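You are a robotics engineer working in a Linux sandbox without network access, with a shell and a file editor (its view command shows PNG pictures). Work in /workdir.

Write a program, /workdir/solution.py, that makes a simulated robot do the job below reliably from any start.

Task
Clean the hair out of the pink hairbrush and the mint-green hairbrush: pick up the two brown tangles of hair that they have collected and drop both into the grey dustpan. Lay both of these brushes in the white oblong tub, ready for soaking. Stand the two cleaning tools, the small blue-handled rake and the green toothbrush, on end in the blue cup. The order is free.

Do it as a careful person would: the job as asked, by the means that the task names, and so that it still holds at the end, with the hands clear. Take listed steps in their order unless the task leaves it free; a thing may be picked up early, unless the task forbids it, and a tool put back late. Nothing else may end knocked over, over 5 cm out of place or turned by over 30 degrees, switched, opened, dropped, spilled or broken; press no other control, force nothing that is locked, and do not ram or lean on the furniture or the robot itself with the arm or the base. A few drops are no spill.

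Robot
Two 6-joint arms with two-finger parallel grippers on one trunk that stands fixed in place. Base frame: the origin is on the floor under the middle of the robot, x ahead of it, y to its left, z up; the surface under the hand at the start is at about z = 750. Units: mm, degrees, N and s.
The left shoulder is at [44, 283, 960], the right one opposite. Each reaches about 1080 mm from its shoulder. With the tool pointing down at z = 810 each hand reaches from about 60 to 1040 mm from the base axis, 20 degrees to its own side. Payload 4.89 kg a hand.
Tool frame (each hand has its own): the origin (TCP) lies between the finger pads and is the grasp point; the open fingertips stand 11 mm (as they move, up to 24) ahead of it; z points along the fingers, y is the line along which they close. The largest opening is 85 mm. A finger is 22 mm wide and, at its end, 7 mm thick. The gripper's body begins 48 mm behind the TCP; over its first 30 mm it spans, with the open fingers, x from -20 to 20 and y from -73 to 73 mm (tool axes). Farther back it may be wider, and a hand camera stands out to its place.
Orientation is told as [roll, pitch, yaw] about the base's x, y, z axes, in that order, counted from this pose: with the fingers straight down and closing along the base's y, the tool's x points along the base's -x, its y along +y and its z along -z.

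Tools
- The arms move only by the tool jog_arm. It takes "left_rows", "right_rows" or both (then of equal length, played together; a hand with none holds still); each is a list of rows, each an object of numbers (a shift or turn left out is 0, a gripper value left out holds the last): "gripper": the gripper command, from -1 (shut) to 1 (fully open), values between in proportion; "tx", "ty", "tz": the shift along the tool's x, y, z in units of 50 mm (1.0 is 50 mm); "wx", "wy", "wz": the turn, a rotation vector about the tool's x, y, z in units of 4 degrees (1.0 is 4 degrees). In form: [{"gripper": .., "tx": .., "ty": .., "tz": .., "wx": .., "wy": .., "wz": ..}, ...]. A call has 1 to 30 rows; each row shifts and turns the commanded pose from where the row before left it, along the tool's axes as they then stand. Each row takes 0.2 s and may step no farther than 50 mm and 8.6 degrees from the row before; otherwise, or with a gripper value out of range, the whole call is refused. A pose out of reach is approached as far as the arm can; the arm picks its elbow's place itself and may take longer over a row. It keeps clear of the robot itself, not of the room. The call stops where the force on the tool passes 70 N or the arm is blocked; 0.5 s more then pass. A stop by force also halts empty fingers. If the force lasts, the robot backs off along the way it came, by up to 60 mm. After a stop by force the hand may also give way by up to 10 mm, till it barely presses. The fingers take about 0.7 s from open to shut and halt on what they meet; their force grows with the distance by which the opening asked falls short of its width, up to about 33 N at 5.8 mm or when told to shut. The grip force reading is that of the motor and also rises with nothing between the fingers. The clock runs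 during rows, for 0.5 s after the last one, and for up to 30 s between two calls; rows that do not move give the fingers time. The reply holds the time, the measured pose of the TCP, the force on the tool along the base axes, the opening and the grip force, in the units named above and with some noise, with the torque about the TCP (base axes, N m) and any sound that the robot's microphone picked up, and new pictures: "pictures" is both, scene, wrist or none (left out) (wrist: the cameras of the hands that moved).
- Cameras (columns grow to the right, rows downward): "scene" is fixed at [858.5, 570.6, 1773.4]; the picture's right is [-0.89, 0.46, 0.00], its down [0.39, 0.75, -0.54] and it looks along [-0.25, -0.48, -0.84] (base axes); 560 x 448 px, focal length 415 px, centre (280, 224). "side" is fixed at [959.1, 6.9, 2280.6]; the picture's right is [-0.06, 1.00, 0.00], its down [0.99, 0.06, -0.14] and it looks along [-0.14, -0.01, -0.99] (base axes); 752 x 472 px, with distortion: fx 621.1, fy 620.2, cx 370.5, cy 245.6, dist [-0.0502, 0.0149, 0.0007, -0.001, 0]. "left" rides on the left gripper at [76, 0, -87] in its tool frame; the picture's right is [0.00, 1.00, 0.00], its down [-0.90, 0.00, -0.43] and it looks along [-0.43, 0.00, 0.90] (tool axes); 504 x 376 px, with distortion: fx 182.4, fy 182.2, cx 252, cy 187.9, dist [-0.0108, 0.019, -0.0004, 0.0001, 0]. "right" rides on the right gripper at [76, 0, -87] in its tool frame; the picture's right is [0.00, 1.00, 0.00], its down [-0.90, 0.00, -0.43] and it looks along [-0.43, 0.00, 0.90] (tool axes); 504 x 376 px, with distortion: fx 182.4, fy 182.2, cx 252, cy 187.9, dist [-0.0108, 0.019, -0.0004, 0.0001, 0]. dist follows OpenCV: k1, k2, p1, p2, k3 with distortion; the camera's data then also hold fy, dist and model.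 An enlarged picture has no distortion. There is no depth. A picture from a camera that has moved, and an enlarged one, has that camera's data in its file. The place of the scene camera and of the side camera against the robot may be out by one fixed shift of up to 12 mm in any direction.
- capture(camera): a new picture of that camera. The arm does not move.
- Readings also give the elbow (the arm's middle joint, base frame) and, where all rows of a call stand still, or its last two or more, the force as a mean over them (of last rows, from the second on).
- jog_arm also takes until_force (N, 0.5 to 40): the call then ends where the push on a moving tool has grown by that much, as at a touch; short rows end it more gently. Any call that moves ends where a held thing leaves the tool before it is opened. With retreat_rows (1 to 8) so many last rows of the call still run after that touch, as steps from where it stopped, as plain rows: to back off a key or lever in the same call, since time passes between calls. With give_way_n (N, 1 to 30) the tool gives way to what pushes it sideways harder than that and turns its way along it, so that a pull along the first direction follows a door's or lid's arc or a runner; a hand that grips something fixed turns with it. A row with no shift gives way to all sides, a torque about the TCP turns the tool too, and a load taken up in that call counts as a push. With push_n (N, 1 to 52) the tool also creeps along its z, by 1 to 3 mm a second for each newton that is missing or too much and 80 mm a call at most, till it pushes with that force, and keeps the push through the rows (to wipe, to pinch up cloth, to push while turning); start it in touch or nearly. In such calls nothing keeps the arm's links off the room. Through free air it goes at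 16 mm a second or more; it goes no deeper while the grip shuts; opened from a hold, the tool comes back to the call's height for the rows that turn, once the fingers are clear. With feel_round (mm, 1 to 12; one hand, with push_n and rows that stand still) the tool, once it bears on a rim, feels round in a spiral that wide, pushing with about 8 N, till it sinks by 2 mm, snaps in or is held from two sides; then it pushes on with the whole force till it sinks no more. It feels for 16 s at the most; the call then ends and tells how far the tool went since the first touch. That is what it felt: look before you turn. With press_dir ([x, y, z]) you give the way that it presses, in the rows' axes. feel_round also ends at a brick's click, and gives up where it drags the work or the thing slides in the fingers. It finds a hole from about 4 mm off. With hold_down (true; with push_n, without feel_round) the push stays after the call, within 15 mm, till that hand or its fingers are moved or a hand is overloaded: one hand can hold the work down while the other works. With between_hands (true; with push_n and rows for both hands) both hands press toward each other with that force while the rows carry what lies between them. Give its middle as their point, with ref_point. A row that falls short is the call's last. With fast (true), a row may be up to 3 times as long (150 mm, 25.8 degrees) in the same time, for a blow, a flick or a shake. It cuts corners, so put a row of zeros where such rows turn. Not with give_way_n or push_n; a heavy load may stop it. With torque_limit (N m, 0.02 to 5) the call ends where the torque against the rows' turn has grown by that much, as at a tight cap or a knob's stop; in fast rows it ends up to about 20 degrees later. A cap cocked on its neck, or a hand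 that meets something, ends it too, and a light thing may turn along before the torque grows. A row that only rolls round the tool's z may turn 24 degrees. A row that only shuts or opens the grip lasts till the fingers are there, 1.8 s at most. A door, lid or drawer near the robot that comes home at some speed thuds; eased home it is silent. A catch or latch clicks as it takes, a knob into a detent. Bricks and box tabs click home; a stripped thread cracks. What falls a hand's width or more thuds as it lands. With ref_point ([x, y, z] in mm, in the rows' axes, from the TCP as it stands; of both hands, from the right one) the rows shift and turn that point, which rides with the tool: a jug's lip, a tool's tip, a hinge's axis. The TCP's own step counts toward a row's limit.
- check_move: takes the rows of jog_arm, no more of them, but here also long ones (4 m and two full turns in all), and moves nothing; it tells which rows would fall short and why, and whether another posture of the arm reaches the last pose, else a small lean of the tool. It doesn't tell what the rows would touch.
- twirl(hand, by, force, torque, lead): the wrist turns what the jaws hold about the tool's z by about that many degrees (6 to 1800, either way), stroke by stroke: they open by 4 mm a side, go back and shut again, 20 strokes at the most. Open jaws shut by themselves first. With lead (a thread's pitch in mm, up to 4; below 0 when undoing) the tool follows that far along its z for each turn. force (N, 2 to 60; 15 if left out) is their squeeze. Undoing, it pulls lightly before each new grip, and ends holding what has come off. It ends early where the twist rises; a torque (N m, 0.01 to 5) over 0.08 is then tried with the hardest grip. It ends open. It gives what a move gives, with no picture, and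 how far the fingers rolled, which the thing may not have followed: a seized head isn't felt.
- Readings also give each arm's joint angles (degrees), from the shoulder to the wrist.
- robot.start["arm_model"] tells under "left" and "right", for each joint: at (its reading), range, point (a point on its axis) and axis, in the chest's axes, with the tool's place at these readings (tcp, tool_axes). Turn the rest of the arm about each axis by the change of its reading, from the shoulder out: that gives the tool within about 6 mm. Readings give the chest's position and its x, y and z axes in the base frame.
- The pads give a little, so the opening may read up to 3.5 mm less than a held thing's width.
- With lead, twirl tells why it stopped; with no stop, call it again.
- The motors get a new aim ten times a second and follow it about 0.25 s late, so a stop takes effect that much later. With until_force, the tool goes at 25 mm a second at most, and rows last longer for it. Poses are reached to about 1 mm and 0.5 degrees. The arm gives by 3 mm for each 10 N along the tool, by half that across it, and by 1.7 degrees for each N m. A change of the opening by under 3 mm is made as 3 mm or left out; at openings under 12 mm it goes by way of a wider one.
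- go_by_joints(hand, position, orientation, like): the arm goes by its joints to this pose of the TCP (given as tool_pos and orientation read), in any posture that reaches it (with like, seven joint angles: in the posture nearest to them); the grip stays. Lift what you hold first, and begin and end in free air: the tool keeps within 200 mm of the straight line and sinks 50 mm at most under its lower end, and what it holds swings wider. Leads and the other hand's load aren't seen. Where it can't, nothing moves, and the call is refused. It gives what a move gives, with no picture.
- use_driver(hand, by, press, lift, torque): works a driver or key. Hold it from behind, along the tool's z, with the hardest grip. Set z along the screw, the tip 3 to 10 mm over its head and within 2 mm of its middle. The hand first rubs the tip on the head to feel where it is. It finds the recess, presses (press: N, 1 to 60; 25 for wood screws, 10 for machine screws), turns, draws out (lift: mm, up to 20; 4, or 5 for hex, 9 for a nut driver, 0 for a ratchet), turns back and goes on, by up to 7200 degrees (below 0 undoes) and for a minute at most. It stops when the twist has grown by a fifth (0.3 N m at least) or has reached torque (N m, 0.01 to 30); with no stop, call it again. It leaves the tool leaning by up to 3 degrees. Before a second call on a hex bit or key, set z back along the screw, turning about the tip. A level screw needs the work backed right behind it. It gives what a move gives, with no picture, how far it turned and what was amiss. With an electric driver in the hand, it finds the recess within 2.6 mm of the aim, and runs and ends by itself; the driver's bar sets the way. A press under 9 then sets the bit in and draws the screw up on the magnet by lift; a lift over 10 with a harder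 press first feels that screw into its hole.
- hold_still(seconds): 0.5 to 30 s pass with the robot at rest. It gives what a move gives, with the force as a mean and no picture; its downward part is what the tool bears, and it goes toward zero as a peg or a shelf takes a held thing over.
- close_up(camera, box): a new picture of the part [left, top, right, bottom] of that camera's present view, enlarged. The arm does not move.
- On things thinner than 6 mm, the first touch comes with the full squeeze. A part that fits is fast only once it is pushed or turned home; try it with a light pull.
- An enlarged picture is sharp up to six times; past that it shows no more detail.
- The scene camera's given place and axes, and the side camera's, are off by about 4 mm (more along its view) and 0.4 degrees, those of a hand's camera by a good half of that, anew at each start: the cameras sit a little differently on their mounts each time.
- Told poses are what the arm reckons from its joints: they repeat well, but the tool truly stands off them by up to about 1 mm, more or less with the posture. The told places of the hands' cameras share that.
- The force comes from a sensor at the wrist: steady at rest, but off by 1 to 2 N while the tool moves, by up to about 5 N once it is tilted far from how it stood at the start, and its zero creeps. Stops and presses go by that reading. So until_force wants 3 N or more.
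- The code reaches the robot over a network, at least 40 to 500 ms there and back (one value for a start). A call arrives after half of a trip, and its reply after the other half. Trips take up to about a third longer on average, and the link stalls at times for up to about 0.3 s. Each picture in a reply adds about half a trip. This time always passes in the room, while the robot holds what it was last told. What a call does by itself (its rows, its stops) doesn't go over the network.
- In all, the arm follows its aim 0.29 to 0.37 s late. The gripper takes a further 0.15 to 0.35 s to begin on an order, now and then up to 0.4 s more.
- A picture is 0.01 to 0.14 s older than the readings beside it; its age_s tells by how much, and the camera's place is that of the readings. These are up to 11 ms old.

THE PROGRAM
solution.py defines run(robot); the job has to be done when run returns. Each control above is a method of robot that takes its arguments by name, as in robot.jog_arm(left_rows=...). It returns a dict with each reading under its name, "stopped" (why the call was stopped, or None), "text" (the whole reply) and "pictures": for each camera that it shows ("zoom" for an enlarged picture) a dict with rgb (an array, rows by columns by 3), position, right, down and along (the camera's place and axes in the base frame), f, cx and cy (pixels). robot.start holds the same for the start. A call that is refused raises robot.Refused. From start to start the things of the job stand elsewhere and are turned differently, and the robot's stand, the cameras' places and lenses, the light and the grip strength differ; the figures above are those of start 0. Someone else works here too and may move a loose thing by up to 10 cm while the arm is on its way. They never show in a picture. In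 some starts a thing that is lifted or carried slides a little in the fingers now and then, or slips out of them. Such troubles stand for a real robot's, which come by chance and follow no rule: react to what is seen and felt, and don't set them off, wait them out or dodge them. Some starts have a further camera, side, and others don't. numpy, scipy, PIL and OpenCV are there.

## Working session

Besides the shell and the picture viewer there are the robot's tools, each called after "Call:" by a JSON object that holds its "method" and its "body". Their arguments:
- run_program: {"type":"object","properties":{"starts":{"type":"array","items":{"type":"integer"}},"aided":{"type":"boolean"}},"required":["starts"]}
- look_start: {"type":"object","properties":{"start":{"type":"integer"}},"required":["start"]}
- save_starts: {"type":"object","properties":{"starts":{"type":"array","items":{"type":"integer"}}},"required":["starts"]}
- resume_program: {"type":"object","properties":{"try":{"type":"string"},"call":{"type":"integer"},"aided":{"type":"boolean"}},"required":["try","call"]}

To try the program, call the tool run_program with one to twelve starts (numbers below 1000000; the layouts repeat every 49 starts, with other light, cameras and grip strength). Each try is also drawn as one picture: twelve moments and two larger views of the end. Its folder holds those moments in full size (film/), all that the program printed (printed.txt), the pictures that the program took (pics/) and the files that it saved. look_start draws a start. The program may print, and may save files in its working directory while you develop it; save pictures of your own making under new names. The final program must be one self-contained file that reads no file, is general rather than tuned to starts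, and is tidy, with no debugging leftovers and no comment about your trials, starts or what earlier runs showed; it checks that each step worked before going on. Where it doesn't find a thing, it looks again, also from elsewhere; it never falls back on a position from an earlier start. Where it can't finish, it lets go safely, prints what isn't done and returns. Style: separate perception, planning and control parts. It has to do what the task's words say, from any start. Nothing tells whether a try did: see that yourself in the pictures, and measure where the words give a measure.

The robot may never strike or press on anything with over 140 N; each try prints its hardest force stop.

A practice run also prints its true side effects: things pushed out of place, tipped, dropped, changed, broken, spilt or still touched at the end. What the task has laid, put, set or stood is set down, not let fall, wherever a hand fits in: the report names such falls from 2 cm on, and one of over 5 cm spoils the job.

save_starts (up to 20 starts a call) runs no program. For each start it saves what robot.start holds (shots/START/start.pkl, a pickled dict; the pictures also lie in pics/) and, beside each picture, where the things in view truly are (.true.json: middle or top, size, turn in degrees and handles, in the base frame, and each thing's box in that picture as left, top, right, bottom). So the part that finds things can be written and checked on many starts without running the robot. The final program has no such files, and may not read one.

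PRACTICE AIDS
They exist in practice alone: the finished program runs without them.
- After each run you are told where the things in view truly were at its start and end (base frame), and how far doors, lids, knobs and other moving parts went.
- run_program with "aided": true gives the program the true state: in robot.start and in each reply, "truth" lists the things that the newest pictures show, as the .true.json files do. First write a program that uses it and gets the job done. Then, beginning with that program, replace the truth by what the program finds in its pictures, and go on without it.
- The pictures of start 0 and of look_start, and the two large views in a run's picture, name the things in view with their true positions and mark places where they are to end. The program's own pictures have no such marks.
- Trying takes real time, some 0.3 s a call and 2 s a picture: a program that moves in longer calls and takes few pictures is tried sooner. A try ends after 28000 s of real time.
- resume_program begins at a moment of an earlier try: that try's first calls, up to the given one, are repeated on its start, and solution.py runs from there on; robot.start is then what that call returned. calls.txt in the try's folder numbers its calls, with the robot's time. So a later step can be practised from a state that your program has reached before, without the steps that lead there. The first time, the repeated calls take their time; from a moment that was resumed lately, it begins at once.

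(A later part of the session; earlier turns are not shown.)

Call:
{"method": "run_program", "body": {"starts": [0,1,2,4,7,8,10,20], "aided": true}}

```text
start 0: the program ran to its end; ended at 376 s after 213 calls; force stops 0; side effects: none; picture: runs/013_start0/film.png
truly, at the start (base frame, mm): round hair tangle middle [908.0, -377.0, 781.0]; dustpan middle [547.0, -15.0, 782.0], turned -3.0 degrees; long hair tangle middle [874.0, -37.0, 794.0]; pink hairbrush middle [820.0, -348.0, 764.0], turned -19.0 degrees; soaking tub top [832.0, 279.0, 753.0], turned -45.0 degrees; mint hairbrush middle [852.0, -16.0, 764.0], turned -33.0 degrees; brush-cleaning rake middle [485.0, 385.0, 757.0], turned 32.0 degrees; plastic cup middle [1047.0, -305.0, 800.0], turned 63.0 degrees; old toothbrush middle [516.0, 304.0, 758.0], turned -171.0 degrees
truly, at the end (base frame, mm): round hair tangle middle [587.0, 28.0, 759.0]; dustpan middle [547.0, -15.0, 782.0], turned -3.0 degrees; long hair tangle middle [598.0, -53.0, 758.0]; pink hairbrush middle [808.0, 255.0, 768.0], turned -45.0 degrees; soaking tub top [832.0, 279.0, 753.0], turned -45.0 degrees; mint hairbrush middle [855.0, 306.0, 768.0], turned -47.0 degrees; brush-cleaning rake middle [1038.0, -306.0, 808.0], turned 4.0 degrees; plastic cup middle [1047.0, -305.0, 800.0], turned 63.0 degrees; old toothbrush middle [1072.0, -309.0, 853.0], turned -2.0 degrees
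truly, parts that move: top right table drawer slides from 0 (shut) to 344 (open) mm: 0 at the start, 0 to 0 on the way, 0 at the end
hair tangle: the brush came up with the hair
The job is done.

start 1: the program ran to its end; ended at 994 s after 547 calls; force stops 0; side effects: none; picture: runs/013_start1/film.png
truly, at the start (base frame, mm): round hair tangle middle [1080.0, -340.0, 781.0]; dustpan middle [580.0, -62.0, 782.0], turned -90.0 degrees; long hair tangle middle [894.0, 8.0, 794.0]; pink hairbrush middle [1037.0, -258.0, 764.0], turned -63.0 degrees; soaking tub top [840.0, 380.0, 753.0], turned 54.0 degrees; mint hairbrush middle [864.0, -3.0, 764.0], turned 30.0 degrees; brush-cleaning rake middle [533.0, 399.0, 757.0], turned -149.0 degrees; plastic cup middle [885.0, -268.0, 800.0], turned 180.0 degrees; old toothbrush middle [476.0, 181.0, 758.0], turned -2.0 degrees
truly, at the end (base frame, mm): round hair tangle middle [1080.0, -340.0, 781.0]; dustpan middle [580.0, -62.0, 782.0], turned -90.0 degrees; long hair tangle middle [641.0, -109.0, 759.0]; pink hairbrush middle [1037.0, -258.0, 764.0], turned -63.0 degrees; soaking tub top [840.0, 380.0, 753.0], turned 54.0 degrees; mint hairbrush middle [872.0, 359.0, 768.0], turned 56.0 degrees; brush-cleaning rake middle [866.0, -261.0, 812.0], turned -23.0 degrees; plastic cup middle [885.0, -269.0, 800.0], turned 180.0 degrees; old toothbrush middle [899.0, -284.0, 841.0], turned -71.0 degrees
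truly, parts that move: top right table drawer slides from 0 (shut) to 344 (open) mm: 0 at the start, 0 to 0 on the way, 0 at the end; centre table drawer slides from 0 (shut) to 344 (open) mm: 0 at the start, 0 to 0 on the way, 0 at the end; spray bottle trigger turns from 0 (shut) to 20 (open) degrees: -0 at the start, -0 to -0 on the way, -0 at the end; hair dryer switch slides from 0 (shut) to 24 (open) mm: -0 at the start, -0 to -0 on the way, -0 at the end
hair tangle: the brush came up with the hair
hair tangle: the fingers met more than hair
rake: the cup has moved
rake: the cup has moved
hair tangle: no way to the pink hairbrush
hair tangle: no way to the pink hairbrush
hair tangle: no way to the pink hairbrush
hair tangle: no way to the pink hairbrush
hair tangle: no way to the pink hairbrush
toothbrush: the toothbrush is no longer where it was
Not done: hair tangle, pink hairbrush

start 2: the program ran to its end; ended at 732 s after 382 calls; force stops 0; side effects: none; picture: runs/013_start2/film.png
truly, at the start (base frame, mm): round hair tangle middle [860.0, -234.0, 781.0]; dustpan middle [418.0, -332.0, 782.0], turned 1.0 degrees; long hair tangle middle [808.0, -55.0, 794.0]; pink hairbrush middle [770.0, -256.0, 764.0], turned 12.0 degrees; soaking tub top [480.0, -43.0, 753.0], turned -29.0 degrees; mint hairbrush middle [834.0, -73.0, 764.0], turned 156.0 degrees; brush-cleaning rake middle [505.0, 271.0, 757.0], turned -96.0 degrees; plastic cup middle [774.0, -378.0, 800.0], turned -80.0 degrees; old toothbrush middle [348.0, 204.0, 758.0], turned 34.0 degrees; soaking tub middle [480.0, -43.0, 787.0], turned -29.0 degrees
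truly, at the end (base frame, mm): round hair tangle middle [463.0, -375.0, 759.0]; dustpan middle [418.0, -332.0, 782.0], turned 1.0 degrees; long hair tangle middle [465.0, -286.0, 759.0]; pink hairbrush middle [463.0, -72.0, 768.0], turned -29.0 degrees; soaking tub top [480.0, -43.0, 753.0], turned -29.0 degrees; mint hairbrush middle [496.0, -11.0, 768.0], turned -28.0 degrees; brush-cleaning rake middle [766.0, -370.0, 809.0], turned -38.0 degrees; plastic cup middle [774.0, -378.0, 800.0], turned -79.0 degrees; old toothbrush middle [753.0, -387.0, 841.0], turned 165.0 degrees
truly, parts that move: hair dryer switch slides from 0 (shut) to 24 (open) mm: -0 at the start, -0 to -0 on the way, -0 at the end; spray bottle trigger turns from 0 (shut) to 20 (open) degrees: -0 at the start, -0 to -0 on the way, -0 at the end
toothbrush: it is not seen in the cup
toothbrush: the toothbrush was not found
toothbrush: the toothbrush was not found
toothbrush: the toothbrush was not found
toothbrush: the toothbrush was not found
toothbrush: the toothbrush was not found
toothbrush: the toothbrush was not found
Not done: toothbrush

start 4: the program ran to its end; ended at 478 s after 229 calls; force stops 0; side effects: none; picture: runs/013_start4/film.png
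truly, at the start (base frame, mm): round hair tangle middle [663.0, -370.0, 781.0]; dustpan middle [380.0, -12.0, 782.0], turned -90.0 degrees; long hair tangle middle [774.0, 67.0, 794.0]; pink hairbrush middle [696.0, -284.0, 764.0], turned -112.0 degrees; soaking tub top [691.0, 301.0, 753.0], turned -180.0 degrees; mint hairbrush middle [772.0, 35.0, 764.0], turned 97.0 degrees; brush-cleaning rake middle [293.0, 280.0, 757.0], turned 10.0 degrees; plastic cup middle [497.0, -251.0, 800.0], turned 128.0 degrees; old toothbrush middle [302.0, 209.0, 758.0], turned -174.0 degrees; soaking tub middle [691.0, 301.0, 787.0], turned -180.0 degrees
truly, at the end (base frame, mm): round hair tangle middle [428.0, -55.0, 759.0]; dustpan middle [380.0, -12.0, 782.0], turned -90.0 degrees; long hair tangle middle [357.0, -78.0, 759.0]; pink hairbrush middle [691.0, 260.0, 768.0], turned -1.0 degrees; soaking tub top [691.0, 301.0, 753.0], turned -180.0 degrees; mint hairbrush middle [693.0, 341.0, 768.0], turned 0.0 degrees; brush-cleaning rake middle [490.0, -245.0, 808.0], turned -39.0 degrees; plastic cup middle [497.0, -251.0, 800.0], turned 128.0 degrees; old toothbrush middle [302.0, 209.0, 758.0], turned -173.0 degrees; sponge middle [550.0, 750.0, 766.0]
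truly, parts that move: top right table drawer slides from 0 (shut) to 344 (open) mm: 0 at the start, 0 to 0 on the way, 0 at the end; centre table drawer slides from 0 (shut) to 344 (open) mm: 0 at the start, 0 to 0 on the way, 0 at the end
toothbrush: no free path
survey: the arm fell short
toothbrush: the toothbrush was not found
survey: the arm fell short
toothbrush: the toothbrush was not found
survey: the arm fell short
toothbrush: the toothbrush was not found
survey: the arm fell short
toothbrush: the toothbrush was not found
survey: the arm fell short
toothbrush: the toothbrush was not found
survey: the arm fell short
toothbrush: the toothbrush was not found
survey: the arm fell short
Not done: toothbrush

start 7: the program ran to its end; ended at 392 s after 201 calls; force stops 0; side effects: none; picture: runs/013_start7/film.png
truly, at the start (base frame, mm): round hair tangle middle [850.0, -355.0, 781.0]; dustpan middle [558.0, -43.0, 782.0], turned 9.0 degrees; long hair tangle middle [929.0, 15.0, 794.0]; pink hairbrush middle [863.0, -263.0, 764.0], turned -99.0 degrees; soaking tub top [859.0, 463.0, 753.0], turned -40.0 degrees; mint hairbrush middle [908.0, 40.0, 764.0], turned -40.0 degrees; brush-cleaning rake middle [634.0, 371.0, 757.0], turned 69.0 degrees; plastic cup middle [1062.0, -299.0, 800.0], turned -62.0 degrees; old toothbrush middle [701.0, 223.0, 758.0], turned 161.0 degrees
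truly, at the end (base frame, mm): round hair tangle middle [594.0, 16.0, 759.0]; dustpan middle [558.0, -43.0, 782.0], turned 9.0 degrees; long hair tangle middle [641.0, -93.0, 759.0]; pink hairbrush middle [840.0, 434.0, 768.0], turned -42.0 degrees; soaking tub top [859.0, 463.0, 753.0], turned -40.0 degrees; mint hairbrush middle [886.0, 489.0, 768.0], turned -38.0 degrees; brush-cleaning rake middle [1052.0, -300.0, 808.0], turned 6.0 degrees; plastic cup middle [1062.0, -299.0, 800.0], turned -63.0 degrees; old toothbrush middle [1086.0, -300.0, 849.0], turned -13.0 degrees
truly, parts that move: top right table drawer slides from 0 (shut) to 344 (open) mm: 0 at the start, 0 to 0 on the way, 0 at the end; middle right table drawer slides from 0 (shut) to 344 (open) mm: 0 at the start, 0 to 0 on the way, 0 at the end; centre table drawer slides from 0 (shut) to 344 (open) mm: 0 at the start, 0 to 0 on the way, 0 at the end
toothbrush: it is not in the fingers
The job is done.

start 8: the program ran to its end; ended at 628 s after 277 calls; force stops 0; side effects: none; picture: runs/013_start8/film.png
truly, at the start (base frame, mm): round hair tangle middle [1106.0, -97.0, 781.0]; dustpan middle [603.0, -127.0, 782.0], turned -120.0 degrees; long hair tangle middle [1062.0, 121.0, 794.0]; pink hairbrush middle [1016.0, -118.0, 764.0], turned 12.0 degrees; soaking tub top [781.0, 282.0, 753.0], turned 82.0 degrees; mint hairbrush middle [1060.0, 89.0, 764.0], turned 96.0 degrees; brush-cleaning rake middle [572.0, 171.0, 757.0], turned 147.0 degrees; plastic cup middle [975.0, -314.0, 800.0], turned -174.0 degrees; old toothbrush middle [543.0, 300.0, 758.0], turned -37.0 degrees; soaking tub middle [781.0, 282.0, 787.0], turned 82.0 degrees
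truly, at the end (base frame, mm): round hair tangle middle [546.0, -141.0, 759.0]; dustpan middle [603.0, -127.0, 782.0], turned -120.0 degrees; long hair tangle middle [646.0, -219.0, 759.0]; pink hairbrush middle [821.0, 276.0, 768.0], turned 80.0 degrees; soaking tub top [781.0, 282.0, 753.0], turned 82.0 degrees; mint hairbrush middle [749.0, 287.0, 768.0], turned 83.0 degrees; brush-cleaning rake middle [959.0, -313.0, 811.0], turned -2.0 degrees; plastic cup middle [975.0, -314.0, 800.0], turned -173.0 degrees; old toothbrush middle [999.0, -322.0, 848.0], turned -17.0 degrees
truly, parts that move: top right table drawer slides from 0 (shut) to 344 (open) mm: 0 at the start, 0 to 0 on the way, 0 at the end; centre table drawer slides from 0 (shut) to 344 (open) mm: 0 at the start, 0 to 0 on the way, 0 at the end
hair tangle: it stayed behind
hair tangle: it stayed behind
hair tangle: it stayed behind
hair tangle: it stayed behind
The job is done.

start 10: the program ran to its end; ended at 770 s after 397 calls; force stops 0; side effects: none; picture: runs/013_start10/film.png
truly, at the start (base frame, mm): round hair tangle middle [694.0, -296.0, 781.0]; dustpan middle [450.0, -90.0, 782.0], turned -173.0 degrees; long hair tangle middle [984.0, -161.0, 794.0]; pink hairbrush middle [602.0, -306.0, 764.0], turned 5.0 degrees; soaking tub top [681.0, 232.0, 753.0], turned -112.0 degrees; mint hairbrush middle [985.0, -129.0, 764.0], turned -82.0 degrees; brush-cleaning rake middle [410.0, 348.0, 757.0], turned -180.0 degrees; plastic cup middle [811.0, -352.0, 800.0], turned 164.0 degrees; old toothbrush middle [412.0, 204.0, 758.0], turned 128.0 degrees; soaking tub middle [681.0, 232.0, 787.0], turned -112.0 degrees
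truly, at the end (base frame, mm): round hair tangle middle [410.0, -137.0, 759.0]; dustpan middle [450.0, -90.0, 782.0], turned -173.0 degrees; long hair tangle middle [422.0, -20.0, 758.0]; pink hairbrush middle [647.0, 245.0, 768.0], turned -113.0 degrees; soaking tub top [681.0, 232.0, 753.0], turned -112.0 degrees; mint hairbrush middle [714.0, 221.0, 768.0], turned -113.0 degrees; brush-cleaning rake middle [803.0, -346.0, 808.0], turned -39.0 degrees; plastic cup middle [811.0, -352.0, 800.0], turned 164.0 degrees; old toothbrush middle [799.0, -349.0, 843.0], turned 146.0 degrees
truly, parts that move: centre table drawer slides from 0 (shut) to 344 (open) mm: 0 at the start, 0 to 0 on the way, 0 at the end; top left table drawer slides from 0 (shut) to 344 (open) mm: 0 at the start, 0 to 0 on the way, 0 at the end; spray bottle trigger turns from 0 (shut) to 20 (open) degrees: -0 at the start, -0 to -0 on the way, -0 at the end; hair dryer switch slides from 0 (shut) to 24 (open) mm: -0 at the start, -0 to -0 on the way, -0 at the end
hair tangle: there is no room to pinch it
toothbrush: it is not in the fingers
toothbrush: it is not in the fingers
toothbrush: it is not seen in the cup
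toothbrush: the toothbrush was not found
toothbrush: the toothbrush was not found
toothbrush: the toothbrush was not found
toothbrush: the toothbrush was not found
Not done: toothbrush

start 20: the program ran to its end; ended at 502 s after 201 calls; force stops 0; side effects: none; picture: runs/013_start20/film.png
truly, at the start (base frame, mm): round hair tangle middle [828.0, -121.0, 781.0]; dustpan middle [413.0, -176.0, 782.0], turned -92.0 degrees; long hair tangle middle [590.0, -116.0, 794.0]; pink hairbrush middle [839.0, -213.0, 764.0], turned 96.0 degrees; soaking tub top [639.0, 321.0, 753.0], turned 105.0 degrees; mint hairbrush middle [586.0, -146.0, 764.0], turned 94.0 degrees; brush-cleaning rake middle [430.0, 279.0, 757.0], turned 176.0 degrees; plastic cup middle [707.0, -398.0, 800.0], turned 140.0 degrees; old toothbrush middle [308.0, 313.0, 758.0], turned 75.0 degrees; soaking tub middle [639.0, 321.0, 787.0], turned 105.0 degrees
truly, at the end (base frame, mm): round hair tangle middle [365.0, -220.0, 759.0]; dustpan middle [413.0, -176.0, 782.0], turned -92.0 degrees; long hair tangle middle [481.0, -222.0, 759.0]; pink hairbrush middle [681.0, 332.0, 768.0], turned 106.0 degrees; soaking tub top [639.0, 321.0, 753.0], turned 105.0 degrees; mint hairbrush middle [607.0, 311.0, 768.0], turned -74.0 degrees; brush-cleaning rake middle [698.0, -388.0, 809.0], turned -43.0 degrees; plastic cup middle [707.0, -398.0, 800.0], turned 140.0 degrees; old toothbrush middle [722.0, -418.0, 849.0], turned -53.0 degrees; sponge middle [550.0, 650.0, 766.0]
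truly, parts that move: centre table drawer slides from 0 (shut) to 344 (open) mm: 0 at the start, 0 to 0 on the way, 0 at the end
toothbrush: the cup has moved
The job is done.
```

```bash
cd /workdir; wc -l src/*; ls runs | tail -12; cat src/a_head.py
```

```text
  160 src/a_head.py
  527 src/b_perception.py
  467 src/c_planning.py
  497 src/d_control.py
 1651 total
012_start4
012_start5
012_start6
012_start7
013_start0
013_start1
013_start10
013_start2
013_start20
013_start4
013_start7
013_start8
"""Clean two hairbrushes, lay them in the tub and stand the cleaning tools in the cup.

Perception fits shape-and-colour models to the pictures of the hand cameras.
Planning chooses grasps, releases and paths with a kinematic and collision model.
Control carries the plans out, looks again before every touch and checks every step.
Lengths are in mm and angles in degrees; poses are 4 x 4 matrices in the base frame.
"""

import copy
import functools
import itertools
from collections import Counter, namedtuple

import cv2
import numpy as np
from scipy.spatial.transform import Rotation, Slerp

# =============================================================================
# The things of the job, and geometry
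# =============================================================================

TABLE = 750.0
HANDS = ("left", "right")
PINK, MINT = "pink hairbrush", "mint hairbrush"
RAKE, TOOTHBRUSH = "rake", "toothbrush"
TUB, DUSTPAN, CUP = "tub", "dustpan", "cup"
TANGLE, TANGLES = "hair tangle", 2
BRUSHES = (MINT, PINK)
TOOLS = (RAKE, TOOTHBRUSH)
RODS = BRUSHES + TOOLS
VESSELS = (TUB, DUSTPAN, CUP)

COUNTER_FRONT, COUNTER_BACK = -328.0, 395.0
TUB_FLOOR, TUB_HEIGHT = 3.0, 74.0
PAN_FLOOR = 3.0
CUP_FLOOR, CUP_HEIGHT = 7.0, 100.0
BRISTLE_HEIGHT = 29.0
OPEN = 85.0
UP = np.array([0.0, 0.0, 1.0])

# A thing's own frame has its origin on the table under its middle, and x along it:
# toward a brush's head, the dustpan's lip, and the end that a tool is to stand on.
# A rod's axis is `height` up; its grips are (x, width) pairs, best first, and one serves to stand it up.
Rod = namedtuple("Rod", "half_length height grips standing_grip")
BRUSH = Rod(112, 6, ((-10, 22), (-35, 25), (-75, 34)), None)
ROD = {PINK: BRUSH, MINT: BRUSH,
       RAKE: Rod(61, 6, ((-15, 18), (-47, 18), (6, 18)), (-47, 18)),
       TOOTHBRUSH: Rod(95, 4, ((18, 13), (-9, 10), (55, 14)), (-9, 10))}

# Each thing as boxes in its own frame: (x from, x to, y from, y to, top). The cup's is an eighth of its wall.
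BRUSH_BOXES = [(-112, -40, -17, 17, 14), (-40, 10, -12, 12, 14), (10, 112, -24, 24, BRISTLE_HEIGHT)]
BOXES = {
    PINK: BRUSH_BOXES, MINT: BRUSH_BOXES,
    RAKE: [(-61, 19, -9, 9, 12), (19, 61, -19, 19, 14)],
    TOOTHBRUSH: [(-95, -60, -7, 7, 17), (-60, 95, -7, 7, 11)],
    CUP: [(31, 37, -15, 15, CUP_HEIGHT)],
    TUB: [(-135, 135, 70, 76, TUB_HEIGHT), (-135, 135, -76, -70, TUB_HEIGHT),
          (129, 135, -76, 76, TUB_HEIGHT), (-135, -129, -76, 76, TUB_HEIGHT),
          (-130, 130, 65, 72, 35), (-130, 130, -72, -65, 35), (124, 130, -72, 72, 35), (-130, -124, -72, 72, 35)],
    DUSTPAN: [(-171, -40, -13, 13, 64), (-43, -26, -123, 123, 55), (-43, 60, 117, 123, 55),
              (-43, 60, -123, -117, 55), (60, 150, 117, 123, 36), (60, 150, -123, -117, 36)],
}


def shift(*offset):
    """The translation by a vector, or by three numbers."""
    pose = np.eye(4)
    pose[:3, 3] = np.ravel(offset)
    return pose


def turn(axis, degrees):
    """Rotations about x, y or z; `degrees` may be an array."""
    angle = np.radians(degrees)
    i, j = {"x": (1, 2), "y": (2, 0), "z": (0, 1)}[axis]
    pose = np.zeros(np.shape(angle) + (4, 4)) + np.eye(4)
    pose[..., i, i] = pose[..., j, j] = np.cos(angle)
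    pose[..., j, i] = np.sin(angle)
    pose[..., i, j] = -np.sin(angle)
    return pose


DOWN = turn("y", 180)


def flat(x, y, yaw=0.0, z=TABLE):
    """The pose of a thing that rests level at this place."""
    pose = turn("z", yaw)
    pose[..., 0, 3], pose[..., 1, 3], pose[..., 2, 3] = x, y, z
    return pose


def moved(pose, offset):
    result = np.array(pose)
    result[..., :3, 3] += offset
    return result


def carry(pose, points):
    """Points (n x 3) of a pose's own frame, in the outer frame."""
    return np.asarray(points, float) @ np.swapaxes(pose[..., :3, :3], -1, -2) + pose[..., None, :3, 3]


def spot(pose, *point):
    return carry(pose, np.reshape(point, (1, 3)))[..., 0, :]


def inverse(pose):
    return np.linalg.inv(pose)


def yaw_of(pose):
    return np.degrees(np.arctan2(pose[..., 1, 0], pose[..., 0, 0]))


def gap(a, b):
    return np.linalg.norm(a[..., :3, 3] - b[..., :3, 3], axis=-1)


def twist(a, b):
    """The angle between the orientations of two poses."""
    trace = np.sum(a[..., :3, :3] * b[..., :3, :3], axis=(-1, -2))
    return np.degrees(np.arccos(np.clip((trace - 1) / 2, -1, 1)))


def unit(vector):
    return vector / (np.linalg.norm(vector, axis=-1, keepdims=True) + 1e-9)


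def ramp(value, zero, one):
    return np.clip((value - zero) / (one - zero), 0, 1)


def lattice(*axes):
    return np.array(list(itertools.product(*axes)), float)


def rod_ends(name):
    return lattice((-ROD[name].half_length, ROD[name].half_length), [0], [0])


def fingertip(opening):
    """How far the fingertips stand ahead of the TCP at this opening."""
    return np.sqrt(57.5 ** 2 - (opening / 2 - 5.7) ** 2) - 33.0


def gripper_spheres(opening):
    """Spheres (x, y, z, radius), in the tool frame, that fill the fingers and the palm."""
    inner, tip = opening / 2, fingertip(opening)
    finger = [(x, inner + 4, tip - back, 4) for x in (-7, 0, 7) for back in (4, 12, 20)]
    finger += [(x, inner + 7, tip - 28, 7) for x in (-5, 5)]
    finger += [(x, inner + out, tip - back, 8) for x in (-10, 10) for out, back in ((9, 43), (17, 45))]
    knuckle = np.array([inner + 25, tip - 52])
    crank = np.array([56 + 0.09 * opening, -64 - 0.27 * opening])
    finger += [(x, *at, 9) for x in (-8, 8) for at in np.linspace(knuckle, crank, 5)]
    finger += [(x, *at, 9) for x in (-11, 11) for at in np.linspace([inner + 8, tip - 45], [13, -77], 5)[1:]]
    finger += [(0, 42, -78, 16)]
    finger = np.array(finger)
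    return np.vstack([finger, finger * [1, -1, 1, 1], [(0, -18, -88, 28), (0, 18, -88, 28)]])
```

```bash
cd /workdir; cat src/b_perception.py | head -420
```

```text
# =============================================================================
# Perception
# =============================================================================

class View:
    """One picture, as per-pixel evidence of colours and edges, with its camera's geometry."""

    def __init__(self, picture, tool=None, opening=None):
        self.position = np.array(picture["position"], float)
        self.axes = np.array([picture["right"], picture["down"], picture["along"]], float)
        self.focal = np.array([picture["f"], picture.get("fy", picture["f"])], float)
        self.centre = np.array([picture["cx"], picture["cy"]], float) - 0.5
        self.distortion = np.array(picture.get("dist", np.zeros(5)), float)
        rgb = np.asarray(picture["rgb"], np.float32)
        self.rays = self._rays(*rgb.shape[:2])
        seen = self._clear_of_fingers(rgb.shape[:2], tool, opening)
        evidence = {**self._colours(rgb, seen > 0), **self._edges(rgb), "seen": seen}
        self.maps = {name: (value * seen).astype(np.float32) for name, value in evidence.items()}

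    def _rays(self, rows, columns):
        pixels = np.dstack(np.meshgrid(np.arange(columns), np.arange(rows)))
        bent = (pixels - self.centre) / self.focal
        radii = np.linspace(1e-6, 2.0, 400)
        scales = self._swell(radii ** 2)
        straight = bent / np.interp(np.linalg.norm(bent, axis=2), radii * scales, scales)[..., None]
        return (straight @ self.axes[:2] + self.axes[2]).astype(np.float32)

    def _swell(self, square):
        k1, k2, _, _, k3 = self.distortion
        return 1 + square * (k1 + square * (k2 + square * k3))

    def _clear_of_fingers(self, shape, tool, opening):
        seen = np.ones(shape, np.float32)
        if tool is not None:
            spheres = gripper_spheres(opening)
            shell = unit(lattice(*[(-1, 0, 1)] * 3))
            for centre, radius in zip(carry(tool, spheres[:, :3]), spheres[:, 3]):
                cv2.fillConvexPoly(seen, self._silhouette(centre + shell * (radius + 2.5)), 0)
        return seen

    @staticmethod
    def _colours(rgb, seen):
        """Soft colour classes from red and blue against green, with the colour cast taken out."""
        smooth = cv2.GaussianBlur(rgb, (0, 0), 1.0)
        lit = smooth[seen & (smooth[..., 1] >= np.percentile(smooth[..., 1][seen], 35))] + 1
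        level = np.log(smooth / np.median(lit / lit[:, 1:2], axis=0) + 4)
        red, blue = level[..., 0] - level[..., 1], level[..., 2] - level[..., 1]
        pale = ramp(smooth[..., 1] / np.median(lit[:, 1]), 0.25, 0.45)
        return {
            "pink": ramp(red, 0.05, 0.12) * ramp(blue, 0.08, 0.03) * ramp(blue, -0.20, -0.12) * pale,
            "mint": ramp(red, -0.025, -0.06) * ramp(red, -0.22, -0.15) * ramp(np.abs(blue), 0.11, 0.06) * pale,
            "green": ramp(np.maximum(red, blue), -0.08, -0.28),
            "steel": ramp(red, -0.10, -0.32) * ramp(blue, 0.02, 0.08) * ramp(red + blue, 0.0, -0.06),
            "navy": ramp(blue, 0.12, 0.35) * ramp(red, 0.08, 0.02) * ramp(red + blue, -0.06, 0.02),
            "brown": (ramp(red - blue, 0.14, 0.30) * ramp(blue + 0.55 * red, 0.0, -0.05)
                      * ramp(blue + 2.5 * red, -0.05, 0.03)),
            "light": ramp(level[..., 1] - cv2.blur(level[..., 1], (81, 81)), -0.3, 0.1),
        }

    def _edges(self, rgb):
        """Edge strength times the cosine and sine of twice the edge normal's heading."""
        grey = np.log(cv2.GaussianBlur(rgb.mean(axis=2), (0, 0), 0.7) + 25)
        down, right = np.gradient(grey)
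        strength = right ** 2 + down ** 2
        strength /= strength + 0.022 ** 2
        plane = np.cross(self.rays, right[..., None] * self.axes[1] - down[..., None] * self.axes[0])
        heading = 2 * np.arctan2(plane[..., 1], plane[..., 0])
        maps = {"cos": strength * np.cos(heading), "sin": strength * np.sin(heading), "rough": strength}
        return {name: cv2.GaussianBlur(value, (0, 0), 1.0) for name, value in maps.items()}

    def without(self, name, pose):
        """This view less the part that a rod at this pose hides."""
        clear = np.ones(self.rays.shape[:2], np.float32)
        for x0, x1, y0, y1, top in BOXES[name]:
            corners = carry(pose, lattice((x0 - 3, x1 + 3), (y0 - 2, y1 + 2), (0, top)))
            cv2.fillConvexPoly(clear, self._silhouette(corners), 0)
        view = copy.copy(self)
        view.maps = {evidence: value * clear for evidence, value in self.maps.items()}
        return view

    def _silhouette(self, points):
        return cv2.convexHull(self.project(points).clip(-5000, 5000).astype(np.int32))

    def project(self, points):
        local = (points - self.position) @ self.axes.T
        straight = (local[..., :2] / np.maximum(local[..., 2:], 1.0)).clip(-3, 3)
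        bent = straight * self._swell(np.sum(straight ** 2, axis=-1, keepdims=True))
        return (bent * self.focal + self.centre).astype(np.float32)

    def sample(self, name, pixels):
        return cv2.remap(self.maps[name], pixels, None, cv2.INTER_LINEAR)

    def miss(self, rays, point):
        """By how much rays from the camera pass a point."""
        return np.linalg.norm(np.cross(unit(rays), point - self.position), axis=-1)

    def on_level(self, rays, z):
        """Where rays from the camera meet the level plane at this height."""
        return self.position + rays * (z - self.position[2]) / np.minimum(rays[..., 2:], -1e-3)


Cue = namedtuple("Cue", "evidence points weight tangents", defaults=[None])
Fit = namedtuple("Fit", "pose score")


def trace(corners, spacing):
    """Evenly spaced points along a line of (x, y, z) corners, with its direction at each."""
    corners = np.array(corners, float)
    length = np.r_[0, np.cumsum(np.linalg.norm(np.diff(corners, axis=0), axis=1))]
    stations = np.linspace(0, length[-1], max(2, int(length[-1] / spacing)) + 1)
    ends = np.column_stack([np.interp(stations, length, column) for column in corners.T])
    return (ends[1:] + ends[:-1]) / 2, unit(np.diff(ends, axis=0))


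def outline(profile, z):
    """The closed outline of a part that is given as (x, half width) pairs."""
    side = [(x, half, z) for x, half in profile]
    return side + [(x, -half, z) for x, half in reversed(profile)] + side[:1]


def ring(radius, z):
    angles = np.linspace(2 * np.pi, 0, 25)
    return np.column_stack([radius * np.cos(angles), radius * np.sin(angles), np.full(25, z)])


def edge(corners, weight, spacing=8):
    points, tangents = trace(corners, spacing)
    return [Cue("edge", points, weight, tangents)]


def edge_pair(corners, weight, spacing=8):
    return edge(corners, weight, spacing) + edge(np.multiply(corners, (1, -1, 1)), weight, spacing)


def patch(colour, corners, weight, spacing=6):
    """The colour is to be found just inside the outline, and not outside it."""
    points, tangents = trace(corners, spacing)
    outward = np.resize([1.5, 4.0], len(points))[:, None] * np.cross(UP, tangents)
    return [Cue(colour, points - outward, weight), Cue(colour, points + outward, -weight)]


def band(colour, first, last, z):
    """Along a rod's top, the colour begins and ends at these places."""
    depths = np.array([0.5, 1.5, 3, 5, 7])
    return [Cue(colour, lattice(np.r_[first + side * depths, last - side * depths], (-1, 1), [z]), 0.6 * side)
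            for side in (1, -1)]


def brush_cues(colour):
    handle = outline([(-112, 5), (-108, 12), (-100, 16), (-85, 17.5), (-68, 17), (-50, 15), (-30, 12)], 7)
    neck = [(-30, 12, 7), (-10, 10.5, 7), (1, 10.5, 7), (8, 12, 7), (21, 17, 7)]
    head = range(48, 105, 8)
    return (patch(colour, handle, 0.4, 7) + edge(handle, 0.25, 10) + edge_pair(neck, 0.05)
            + [Cue(colour, lattice((-36, -33, 3, 6, 14), (-4, 4), [12]), 0.25),
               Cue(colour, lattice((-29, -26, -15, -4, -1), (-4, 4), [12]), -0.25),
               Cue(colour, lattice(head, (-10, 0, 10), [13]), 0.15),
               Cue(colour, np.vstack([lattice(head, (-29, 29), [13]), lattice([118], range(-9, 10, 3), [9])]), -0.15),
               Cue("rough", lattice(range(35, 110, 18), (-14, 14), [18]), 0.1)])


def toothbrush_cues():
    handle = outline([(0, 5.5), (20, 7), (45, 7.5), (71, 7)], 6)
    neck = [(0, 5.5, 4), (-52, 3.3, 3), (-64, 6.5, 3), (-92, 6.5, 3)]
    butt = [(70, 7, 5), (90, 6, 4), (95, 0, 4), (90, -6, 4), (70, -7, 5)]
    return patch("green", handle, 0.7, 3) + edge_pair(neck, 0.15) + edge(butt, 0.1)


def rake_cues():
    tines = [edge([(22, 7 * side, 8), (52, 15 * side, 9)], 0.04) for side in (-1, -0.5, 0, 0.5, 1)]
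    return sum(tines, patch("steel", outline([(-61, 9), (19, 9)], 7), 1.0, 3))


def tub_cues():
    rim = [(-133, 54), (-131, 63), (-122, 72), (-113, 74), (113, 74), (122, 72), (131, 63), (133, 54)]
    return edge(outline(rim, TUB_HEIGHT), 1.4, 10)


def dustpan_cues():
    wall = [(-38, 120, 52), (40, 120, 42), (165, 120, 6)]
    grip = [(-160, 11, 54), (-45, 10, 48)]
    return (edge([(128, -118, 3), (128, 118, 3)], 0.3, 14) + edge([(172, -118, 0), (172, 118, 0)], 0.2, 14)
            + edge([(-40, -118, 52), (-40, 118, 52)], 0.25, 14)
            + edge_pair(wall, 0.12, 14) + edge_pair(grip, 0.12, 14)
            + [Cue("edge", lattice([-32], range(-100, 101, 20), [50]), 0.2, np.tile([0.0, 1.0, 0.0], (11, 1))),
               Cue("light", lattice([115], range(-90, 91, 30), [3]), 0.2),
               Cue("light", lattice([150], range(-90, 91, 30), [3]), -0.2)])


def cup_cues():
    return (edge(ring(36, CUP_HEIGHT), 0.2)
            + [Cue("navy", ring(radius, z)[1:], weight)
               for radius, z, weight in ((35.5, CUP_HEIGHT, 0.35), (32, CUP_HEIGHT, 0.2), (31, 50, 0.15), (26.5, 2, 0.3))])


MODELS = {PINK: brush_cues("pink"), MINT: brush_cues("mint"), TOOTHBRUSH: toothbrush_cues(), RAKE: rake_cues(),
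          TUB: tub_cues(), DUSTPAN: dustpan_cues(), CUP: cup_cues()}
BANDS = {PINK: band("pink", -110, -30, 12), MINT: band("mint", -110, -31, 12),
         TOOTHBRUSH: band("green", -0.5, 69.5, 8), RAKE: band("steel", -59.5, 17.5, 12)}
HEADINGS = {TUB: np.arange(0, 180, 3), DUSTPAN: np.arange(0, 360, 3), CUP: [0]}
WORK_AREA = (np.array([150.0, -700.0]), np.array([1250.0, 750.0]))


def match(views, cues, poses, least_seen=0.7):
    """How well the cues fit the pictures at each of the poses; about 1 for a clear fit."""
    found, seen = np.zeros(len(poses)), np.zeros(len(poses))
    for cue in cues:
        points = carry(poses, cue.points)
        value = looks = 0
        for view in views:
            pixels = view.project(points)
            looks = looks + view.sample("seen", pixels)
            if cue.evidence == "edge":
                normals = np.cross(points - view.position, cue.tangents @ np.swapaxes(poses[:, :3, :3], 1, 2))
                heading = 2 * np.arctan2(normals[..., 1], normals[..., 0])
                value = value + np.cos(heading) * view.sample("cos", pixels) + np.sin(heading) * view.sample("sin", pixels)
            else:
                value = value + view.sample(cue.evidence, pixels)
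        found += cue.weight * np.mean(value / np.maximum(looks, 1), axis=1)
        seen += abs(cue.weight) * np.mean(np.minimum(looks, 1), axis=1)
    return found / np.maximum(seen / sum(abs(cue.weight) for cue in cues), least_seen)


def mosaic(views, name, low, high, z, step):
    """One kind of evidence on a level grid, averaged over the views; indexed by x, then y."""
    xs, ys = np.meshgrid(np.arange(low[0], high[0], step), np.arange(low[1], high[1], step), indexing="ij")
    points = np.dstack([xs, ys, np.full(xs.shape, z)])
    value = looks = 0
    for view in views:
        pixels = view.project(points)
        value, looks = value + view.sample(name, pixels), looks + view.sample("seen", pixels)
    return value / np.maximum(looks, 1)


def sweep(views, name, low, high, rests, count=4, step=4.0, border=55):
    """The most promising poses of a thing, resting in one of the given ways, in a rectangle of the table."""
    layers = {}

    def layer(evidence, z):
        key = evidence, 8 * round(z / 8)
        if key not in layers:
            grid = mosaic(views, evidence, low - border * step, high + border * step, TABLE + key[1], step)
            layers[key] = cv2.GaussianBlur(grid, (0, 0), 0.7)
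        return layers[key]

    size = np.array(layer("seen", 0).shape) - 2 * border
    peaks = []
    for yaw, rest in itertools.product(HEADINGS.get(name, range(0, 360, 5)), rests):
        total = np.zeros(size, np.float32)
        for cue in MODELS[name]:
            points = carry(turn("z", yaw) @ rest, cue.points)
            weights = {cue.evidence: np.ones(len(points))}
            if cue.evidence == "edge":
                heading = 2 * (np.arctan2(cue.tangents[:, 1], cue.tangents[:, 0]) + np.radians(yaw + 90))
                weights = {"cos": np.cos(heading), "sin": np.sin(heading)}
            cells = np.round(points[:, :2] / step).astype(int) + border
            for evidence, shares in weights.items():
                for (i, j), z, share in zip(cells, points[:, 2], shares * cue.weight / len(points)):
                    cv2.scaleAdd(layer(evidence, z)[i:i + size[0], j:j + size[1]], share, total, total)
        cell = np.unravel_index(np.argmax(total), total.shape)
        peaks.append((total[cell], flat(*(low + step * np.array(cell)), yaw) @ rest))
    chosen = []
    for _, pose in sorted(peaks, key=lambda peak: -peak[0]):
        if all(gap(pose, other) > 25 or twist(pose, other) > 25 for other in chosen):
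            chosen.append(pose)
    return chosen[:count]


def climb(score, steps, rounds=10):
    """The small change, with its score, that a pattern search from zero finds best."""
    pattern = lattice(*[(0, -1, 1, -2, 2) if len(steps) <= 3 else (0, -2, 2)] * len(steps)) * steps
    best = np.zeros(len(steps))
    for _ in range(rounds):
        scores = score(best + pattern)
        best = best + pattern[np.argmax(scores)]
        pattern = pattern * 0.8
    return best, scores.max()


def nudged(pose, x, y, yaw, rise=0.0, pitch=0.0):
    """A pose shifted along the base's axes, turned about the vertical and tipped lengthwise."""
    origin = pose[:3, 3]
    return flat(origin[0] + x, origin[1] + y, yaw, origin[2] + rise) @ shift(-origin) @ pose @ turn("y", pitch)


def settle(views, name, pose, least_seen, steps=(1.5, 1.5, 1.2)):
    """The pose near this one that fits best, and its score."""
    change, score = climb(lambda changes: match(views, MODELS[name], nudged(pose, *changes.T), least_seen), steps)
    return Fit(nudged(pose, *change), score)


def best_of(fits):
    return max(fits, key=lambda fit: fit.score)


def locate(views, name, near=None, radius=140.0):
    """The best fit of a thing that rests level, anywhere or near the pose that it is thought to have."""
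    if near is None:
        return best_of(settle(views, name, pose, 0.7) for pose in sweep(views, name, *WORK_AREA, [np.eye(4)]))
    poses = sweep(views, name, near[:2, 3] - radius, near[:2, 3] + radius, [np.eye(4)], count=7)
    unmoved, *others = (settle(views, name, pose, 0.45) for pose in [near] + poses)
    return best_of(others) if best_of(others).score > unmoved.score + 0.08 else unmoved


def locate_propped(views, name, point, radius=200.0):
    """The best fit, in views from several sides, of a rod that may lean on or lie across another thing."""
    pitches = np.arange(-64, 65, 8)
    rests = list(moved(turn("y", pitches), ROD[name].half_length * np.abs(np.sin(np.radians(pitches)))[:, None] * UP))
    rests += [shift(0, 0, height) @ turn("y", pitch) for height in (20, 38, 56, 74, 98) for pitch in (-8, 0, 8)]
    poses = sweep(views, name, point[:2] - radius, point[:2] + radius, rests, count=6)
    fit = best_of(settle(views, name, pose, 0.7, (2, 2, 1.5, 3, 2)) for pose in poses)
    return settle(views, name, fit.pose, 0.7, (1, 1, 1, 2, 1.5))


def locate_counter(views):
    """The counter's frame: its origin is on the seam of the two tops, x points at the wall."""
    across = range(-300, 501, 40)
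    cues = [Cue("light", lattice([15, 25], across, [0]), 0.5), Cue("light", lattice([-25, -35], across, [0]), -0.5)]
    for x, weight in ((0, 0.4), (COUNTER_BACK, 0.3), (COUNTER_FRONT, 0.2)):
        cues += edge([(x, -300, 0), (x, 500, 0)], weight, 25)
    poses = flat(*lattice(range(350, 950, 2), [0], range(-10, 11)).T)
    scores = match(views, cues, poses)
    return poses[np.argmax(scores)], scores.max()


def camera_error(picture, tool):
    """By how much, in tool axes, a hand's camera misplaces things, judged by its own open finger pads."""
    cues = (edge_pair([(11, 43, 5.5), (11, 43, -27), (11, 49, -27), (11, 49, 5.5)], 0.25, 3)
            + edge_pair([(11, 49, 7.5), (11, 43, 7.5)], 0.08, 2)
            + edge_pair([(11, 43, 8.5), (-11, 43, 8.5), (-11, 43, -27)], 0.17, 3))
    view = View(picture)

    def score(errors):
        return match([view], cues, tool @ flat(*errors.T[:2], np.zeros(len(errors)), errors[:, 2]))

    coarse = lattice(*[np.arange(-7.5, 8, 1.5)] * 3)
    start = coarse[np.argmax(score(coarse))]
    change, best = climb(lambda changes: score(start + changes), (0.4, 0.4, 0.4))
    return start + change if best > 0.5 else np.zeros(3)


def slid_pose(view, name, tool, held):
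    """The pose in the tool frame of a rod that has plainly slid or swung from where it was held, else None."""
    pivot = shift(0, 0, fingertip(20) - ROD[name].height)

    def slid(changes):
        along, swing, aside = changes.T
        return pivot @ turn("y", swing) @ inverse(pivot) @ held @ flat(along, aside, 0 * along, 0)

    def score(changes):
        doubt = np.abs(changes) @ (0.01, 0.003, 0.01)
        return match([view], MODELS[name] + BANDS[name], tool @ slid(changes), least_seen=1.0) - doubt

    coarse = lattice(range(-50, 51, 2), range(-60, 61, 3), [0])
    start = coarse[np.argmax(score(coarse))]
    change, best = climb(lambda changes: score(start + changes), (0.7, 1.0, 0.3))
    _, unmoved = climb(score, (0.2, 0.25, 0.3))
    return slid(start + change) if best > max(unmoved + 0.1, 0.9) else None


def hair_rays(view):
    """The mean ray of each brown patch in a picture that has a tangle's size."""
    brown = view.maps["brown"]
    depth = (view.position[2] - TABLE - 20) / np.maximum(-view.rays[..., 2], 1e-3)
    area = brown * depth ** 2 / np.prod(view.focal) / np.linalg.norm(view.rays, axis=2)
    spread = 3.0 * view.focal[0] / (view.position[2] - TABLE)
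    count, labels = cv2.connectedComponents((cv2.GaussianBlur(brown, (0, 0), spread) > 0.25).astype(np.uint8))
    patches = (labels == label for label in range(1, count))
    return [np.average(view.rays[inside], axis=0, weights=area[inside])
            for inside in patches if 90 < area[inside].sum() < 2600]


def hair_at(view, point, radius):
    """Whether hair is seen that near to a point."""
    return view.maps["brown"][view.miss(view.rays, point) < radius].sum() > 4


def standing_pose(view, name, cup):
    """The pose of a tool that leans in the cup, or None where its handle is not seen there."""
    rim = spot(cup, 0, 0, CUP_HEIGHT)
    colour = view.maps["steel" if name == RAKE else "green"] * (view.miss(view.rays, rim) < 52)
    colour[colour < 0.5] = 0
    if colour.sum() * ((rim - view.position) @ view.axes[2]) ** 2 / np.prod(view.focal) < 70:
        return None
    sight = unit(np.tensordot(colour, view.rays, 2))
    rod = ROD[name]
    poses = (cup @ turn("z", np.arange(0, 360, 15)) @ shift(-17, 0, CUP_FLOOR) @ turn("y", 116)
             @ shift(-rod.half_length, 0, -rod.height))
    handle = carry(poses, lattice(range(-60, 19, 4) if name == RAKE else range(0, 70, 4), [0], [rod.height]))
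    through = np.linalg.norm(view.on_level(handle - view.position, rim[2]) - rim, axis=2) < 35
    shown = (through | (handle[..., 2] > rim[2]))[..., None]
    return poses[np.argmax(unit(np.sum((handle - view.position) * shown, axis=1)) @ sight)]


Tangle = namedtuple("Tangle", "point support")


class Scene:
    """Where everything is believed to be."""

    LEAST_SCORE = {PINK: 0.45, MINT: 0.45, RAKE: 0.45, TOOTHBRUSH: 0.5, TUB: 0.6, DUSTPAN: 0.62, CUP: 0.7}

    def __init__(self):
        self.counter = None
        self.poses = {}
        self.standing = {}
        self.tangles = []

    def survey(self, views):
        """Find everything anew in pictures that cover the counter."""
        counter, score = locate_counter(views)
        if score > 0.4 or self.counter is None:
            self.counter = counter
        self.poses, self.tangles = {}, []
        for name in VESSELS + RODS:
            self.find(views, name)
        self.find_tangles(views)

    def find(self, views, name, near=None):
        """Update one thing from pictures; tell whether it was seen."""
```

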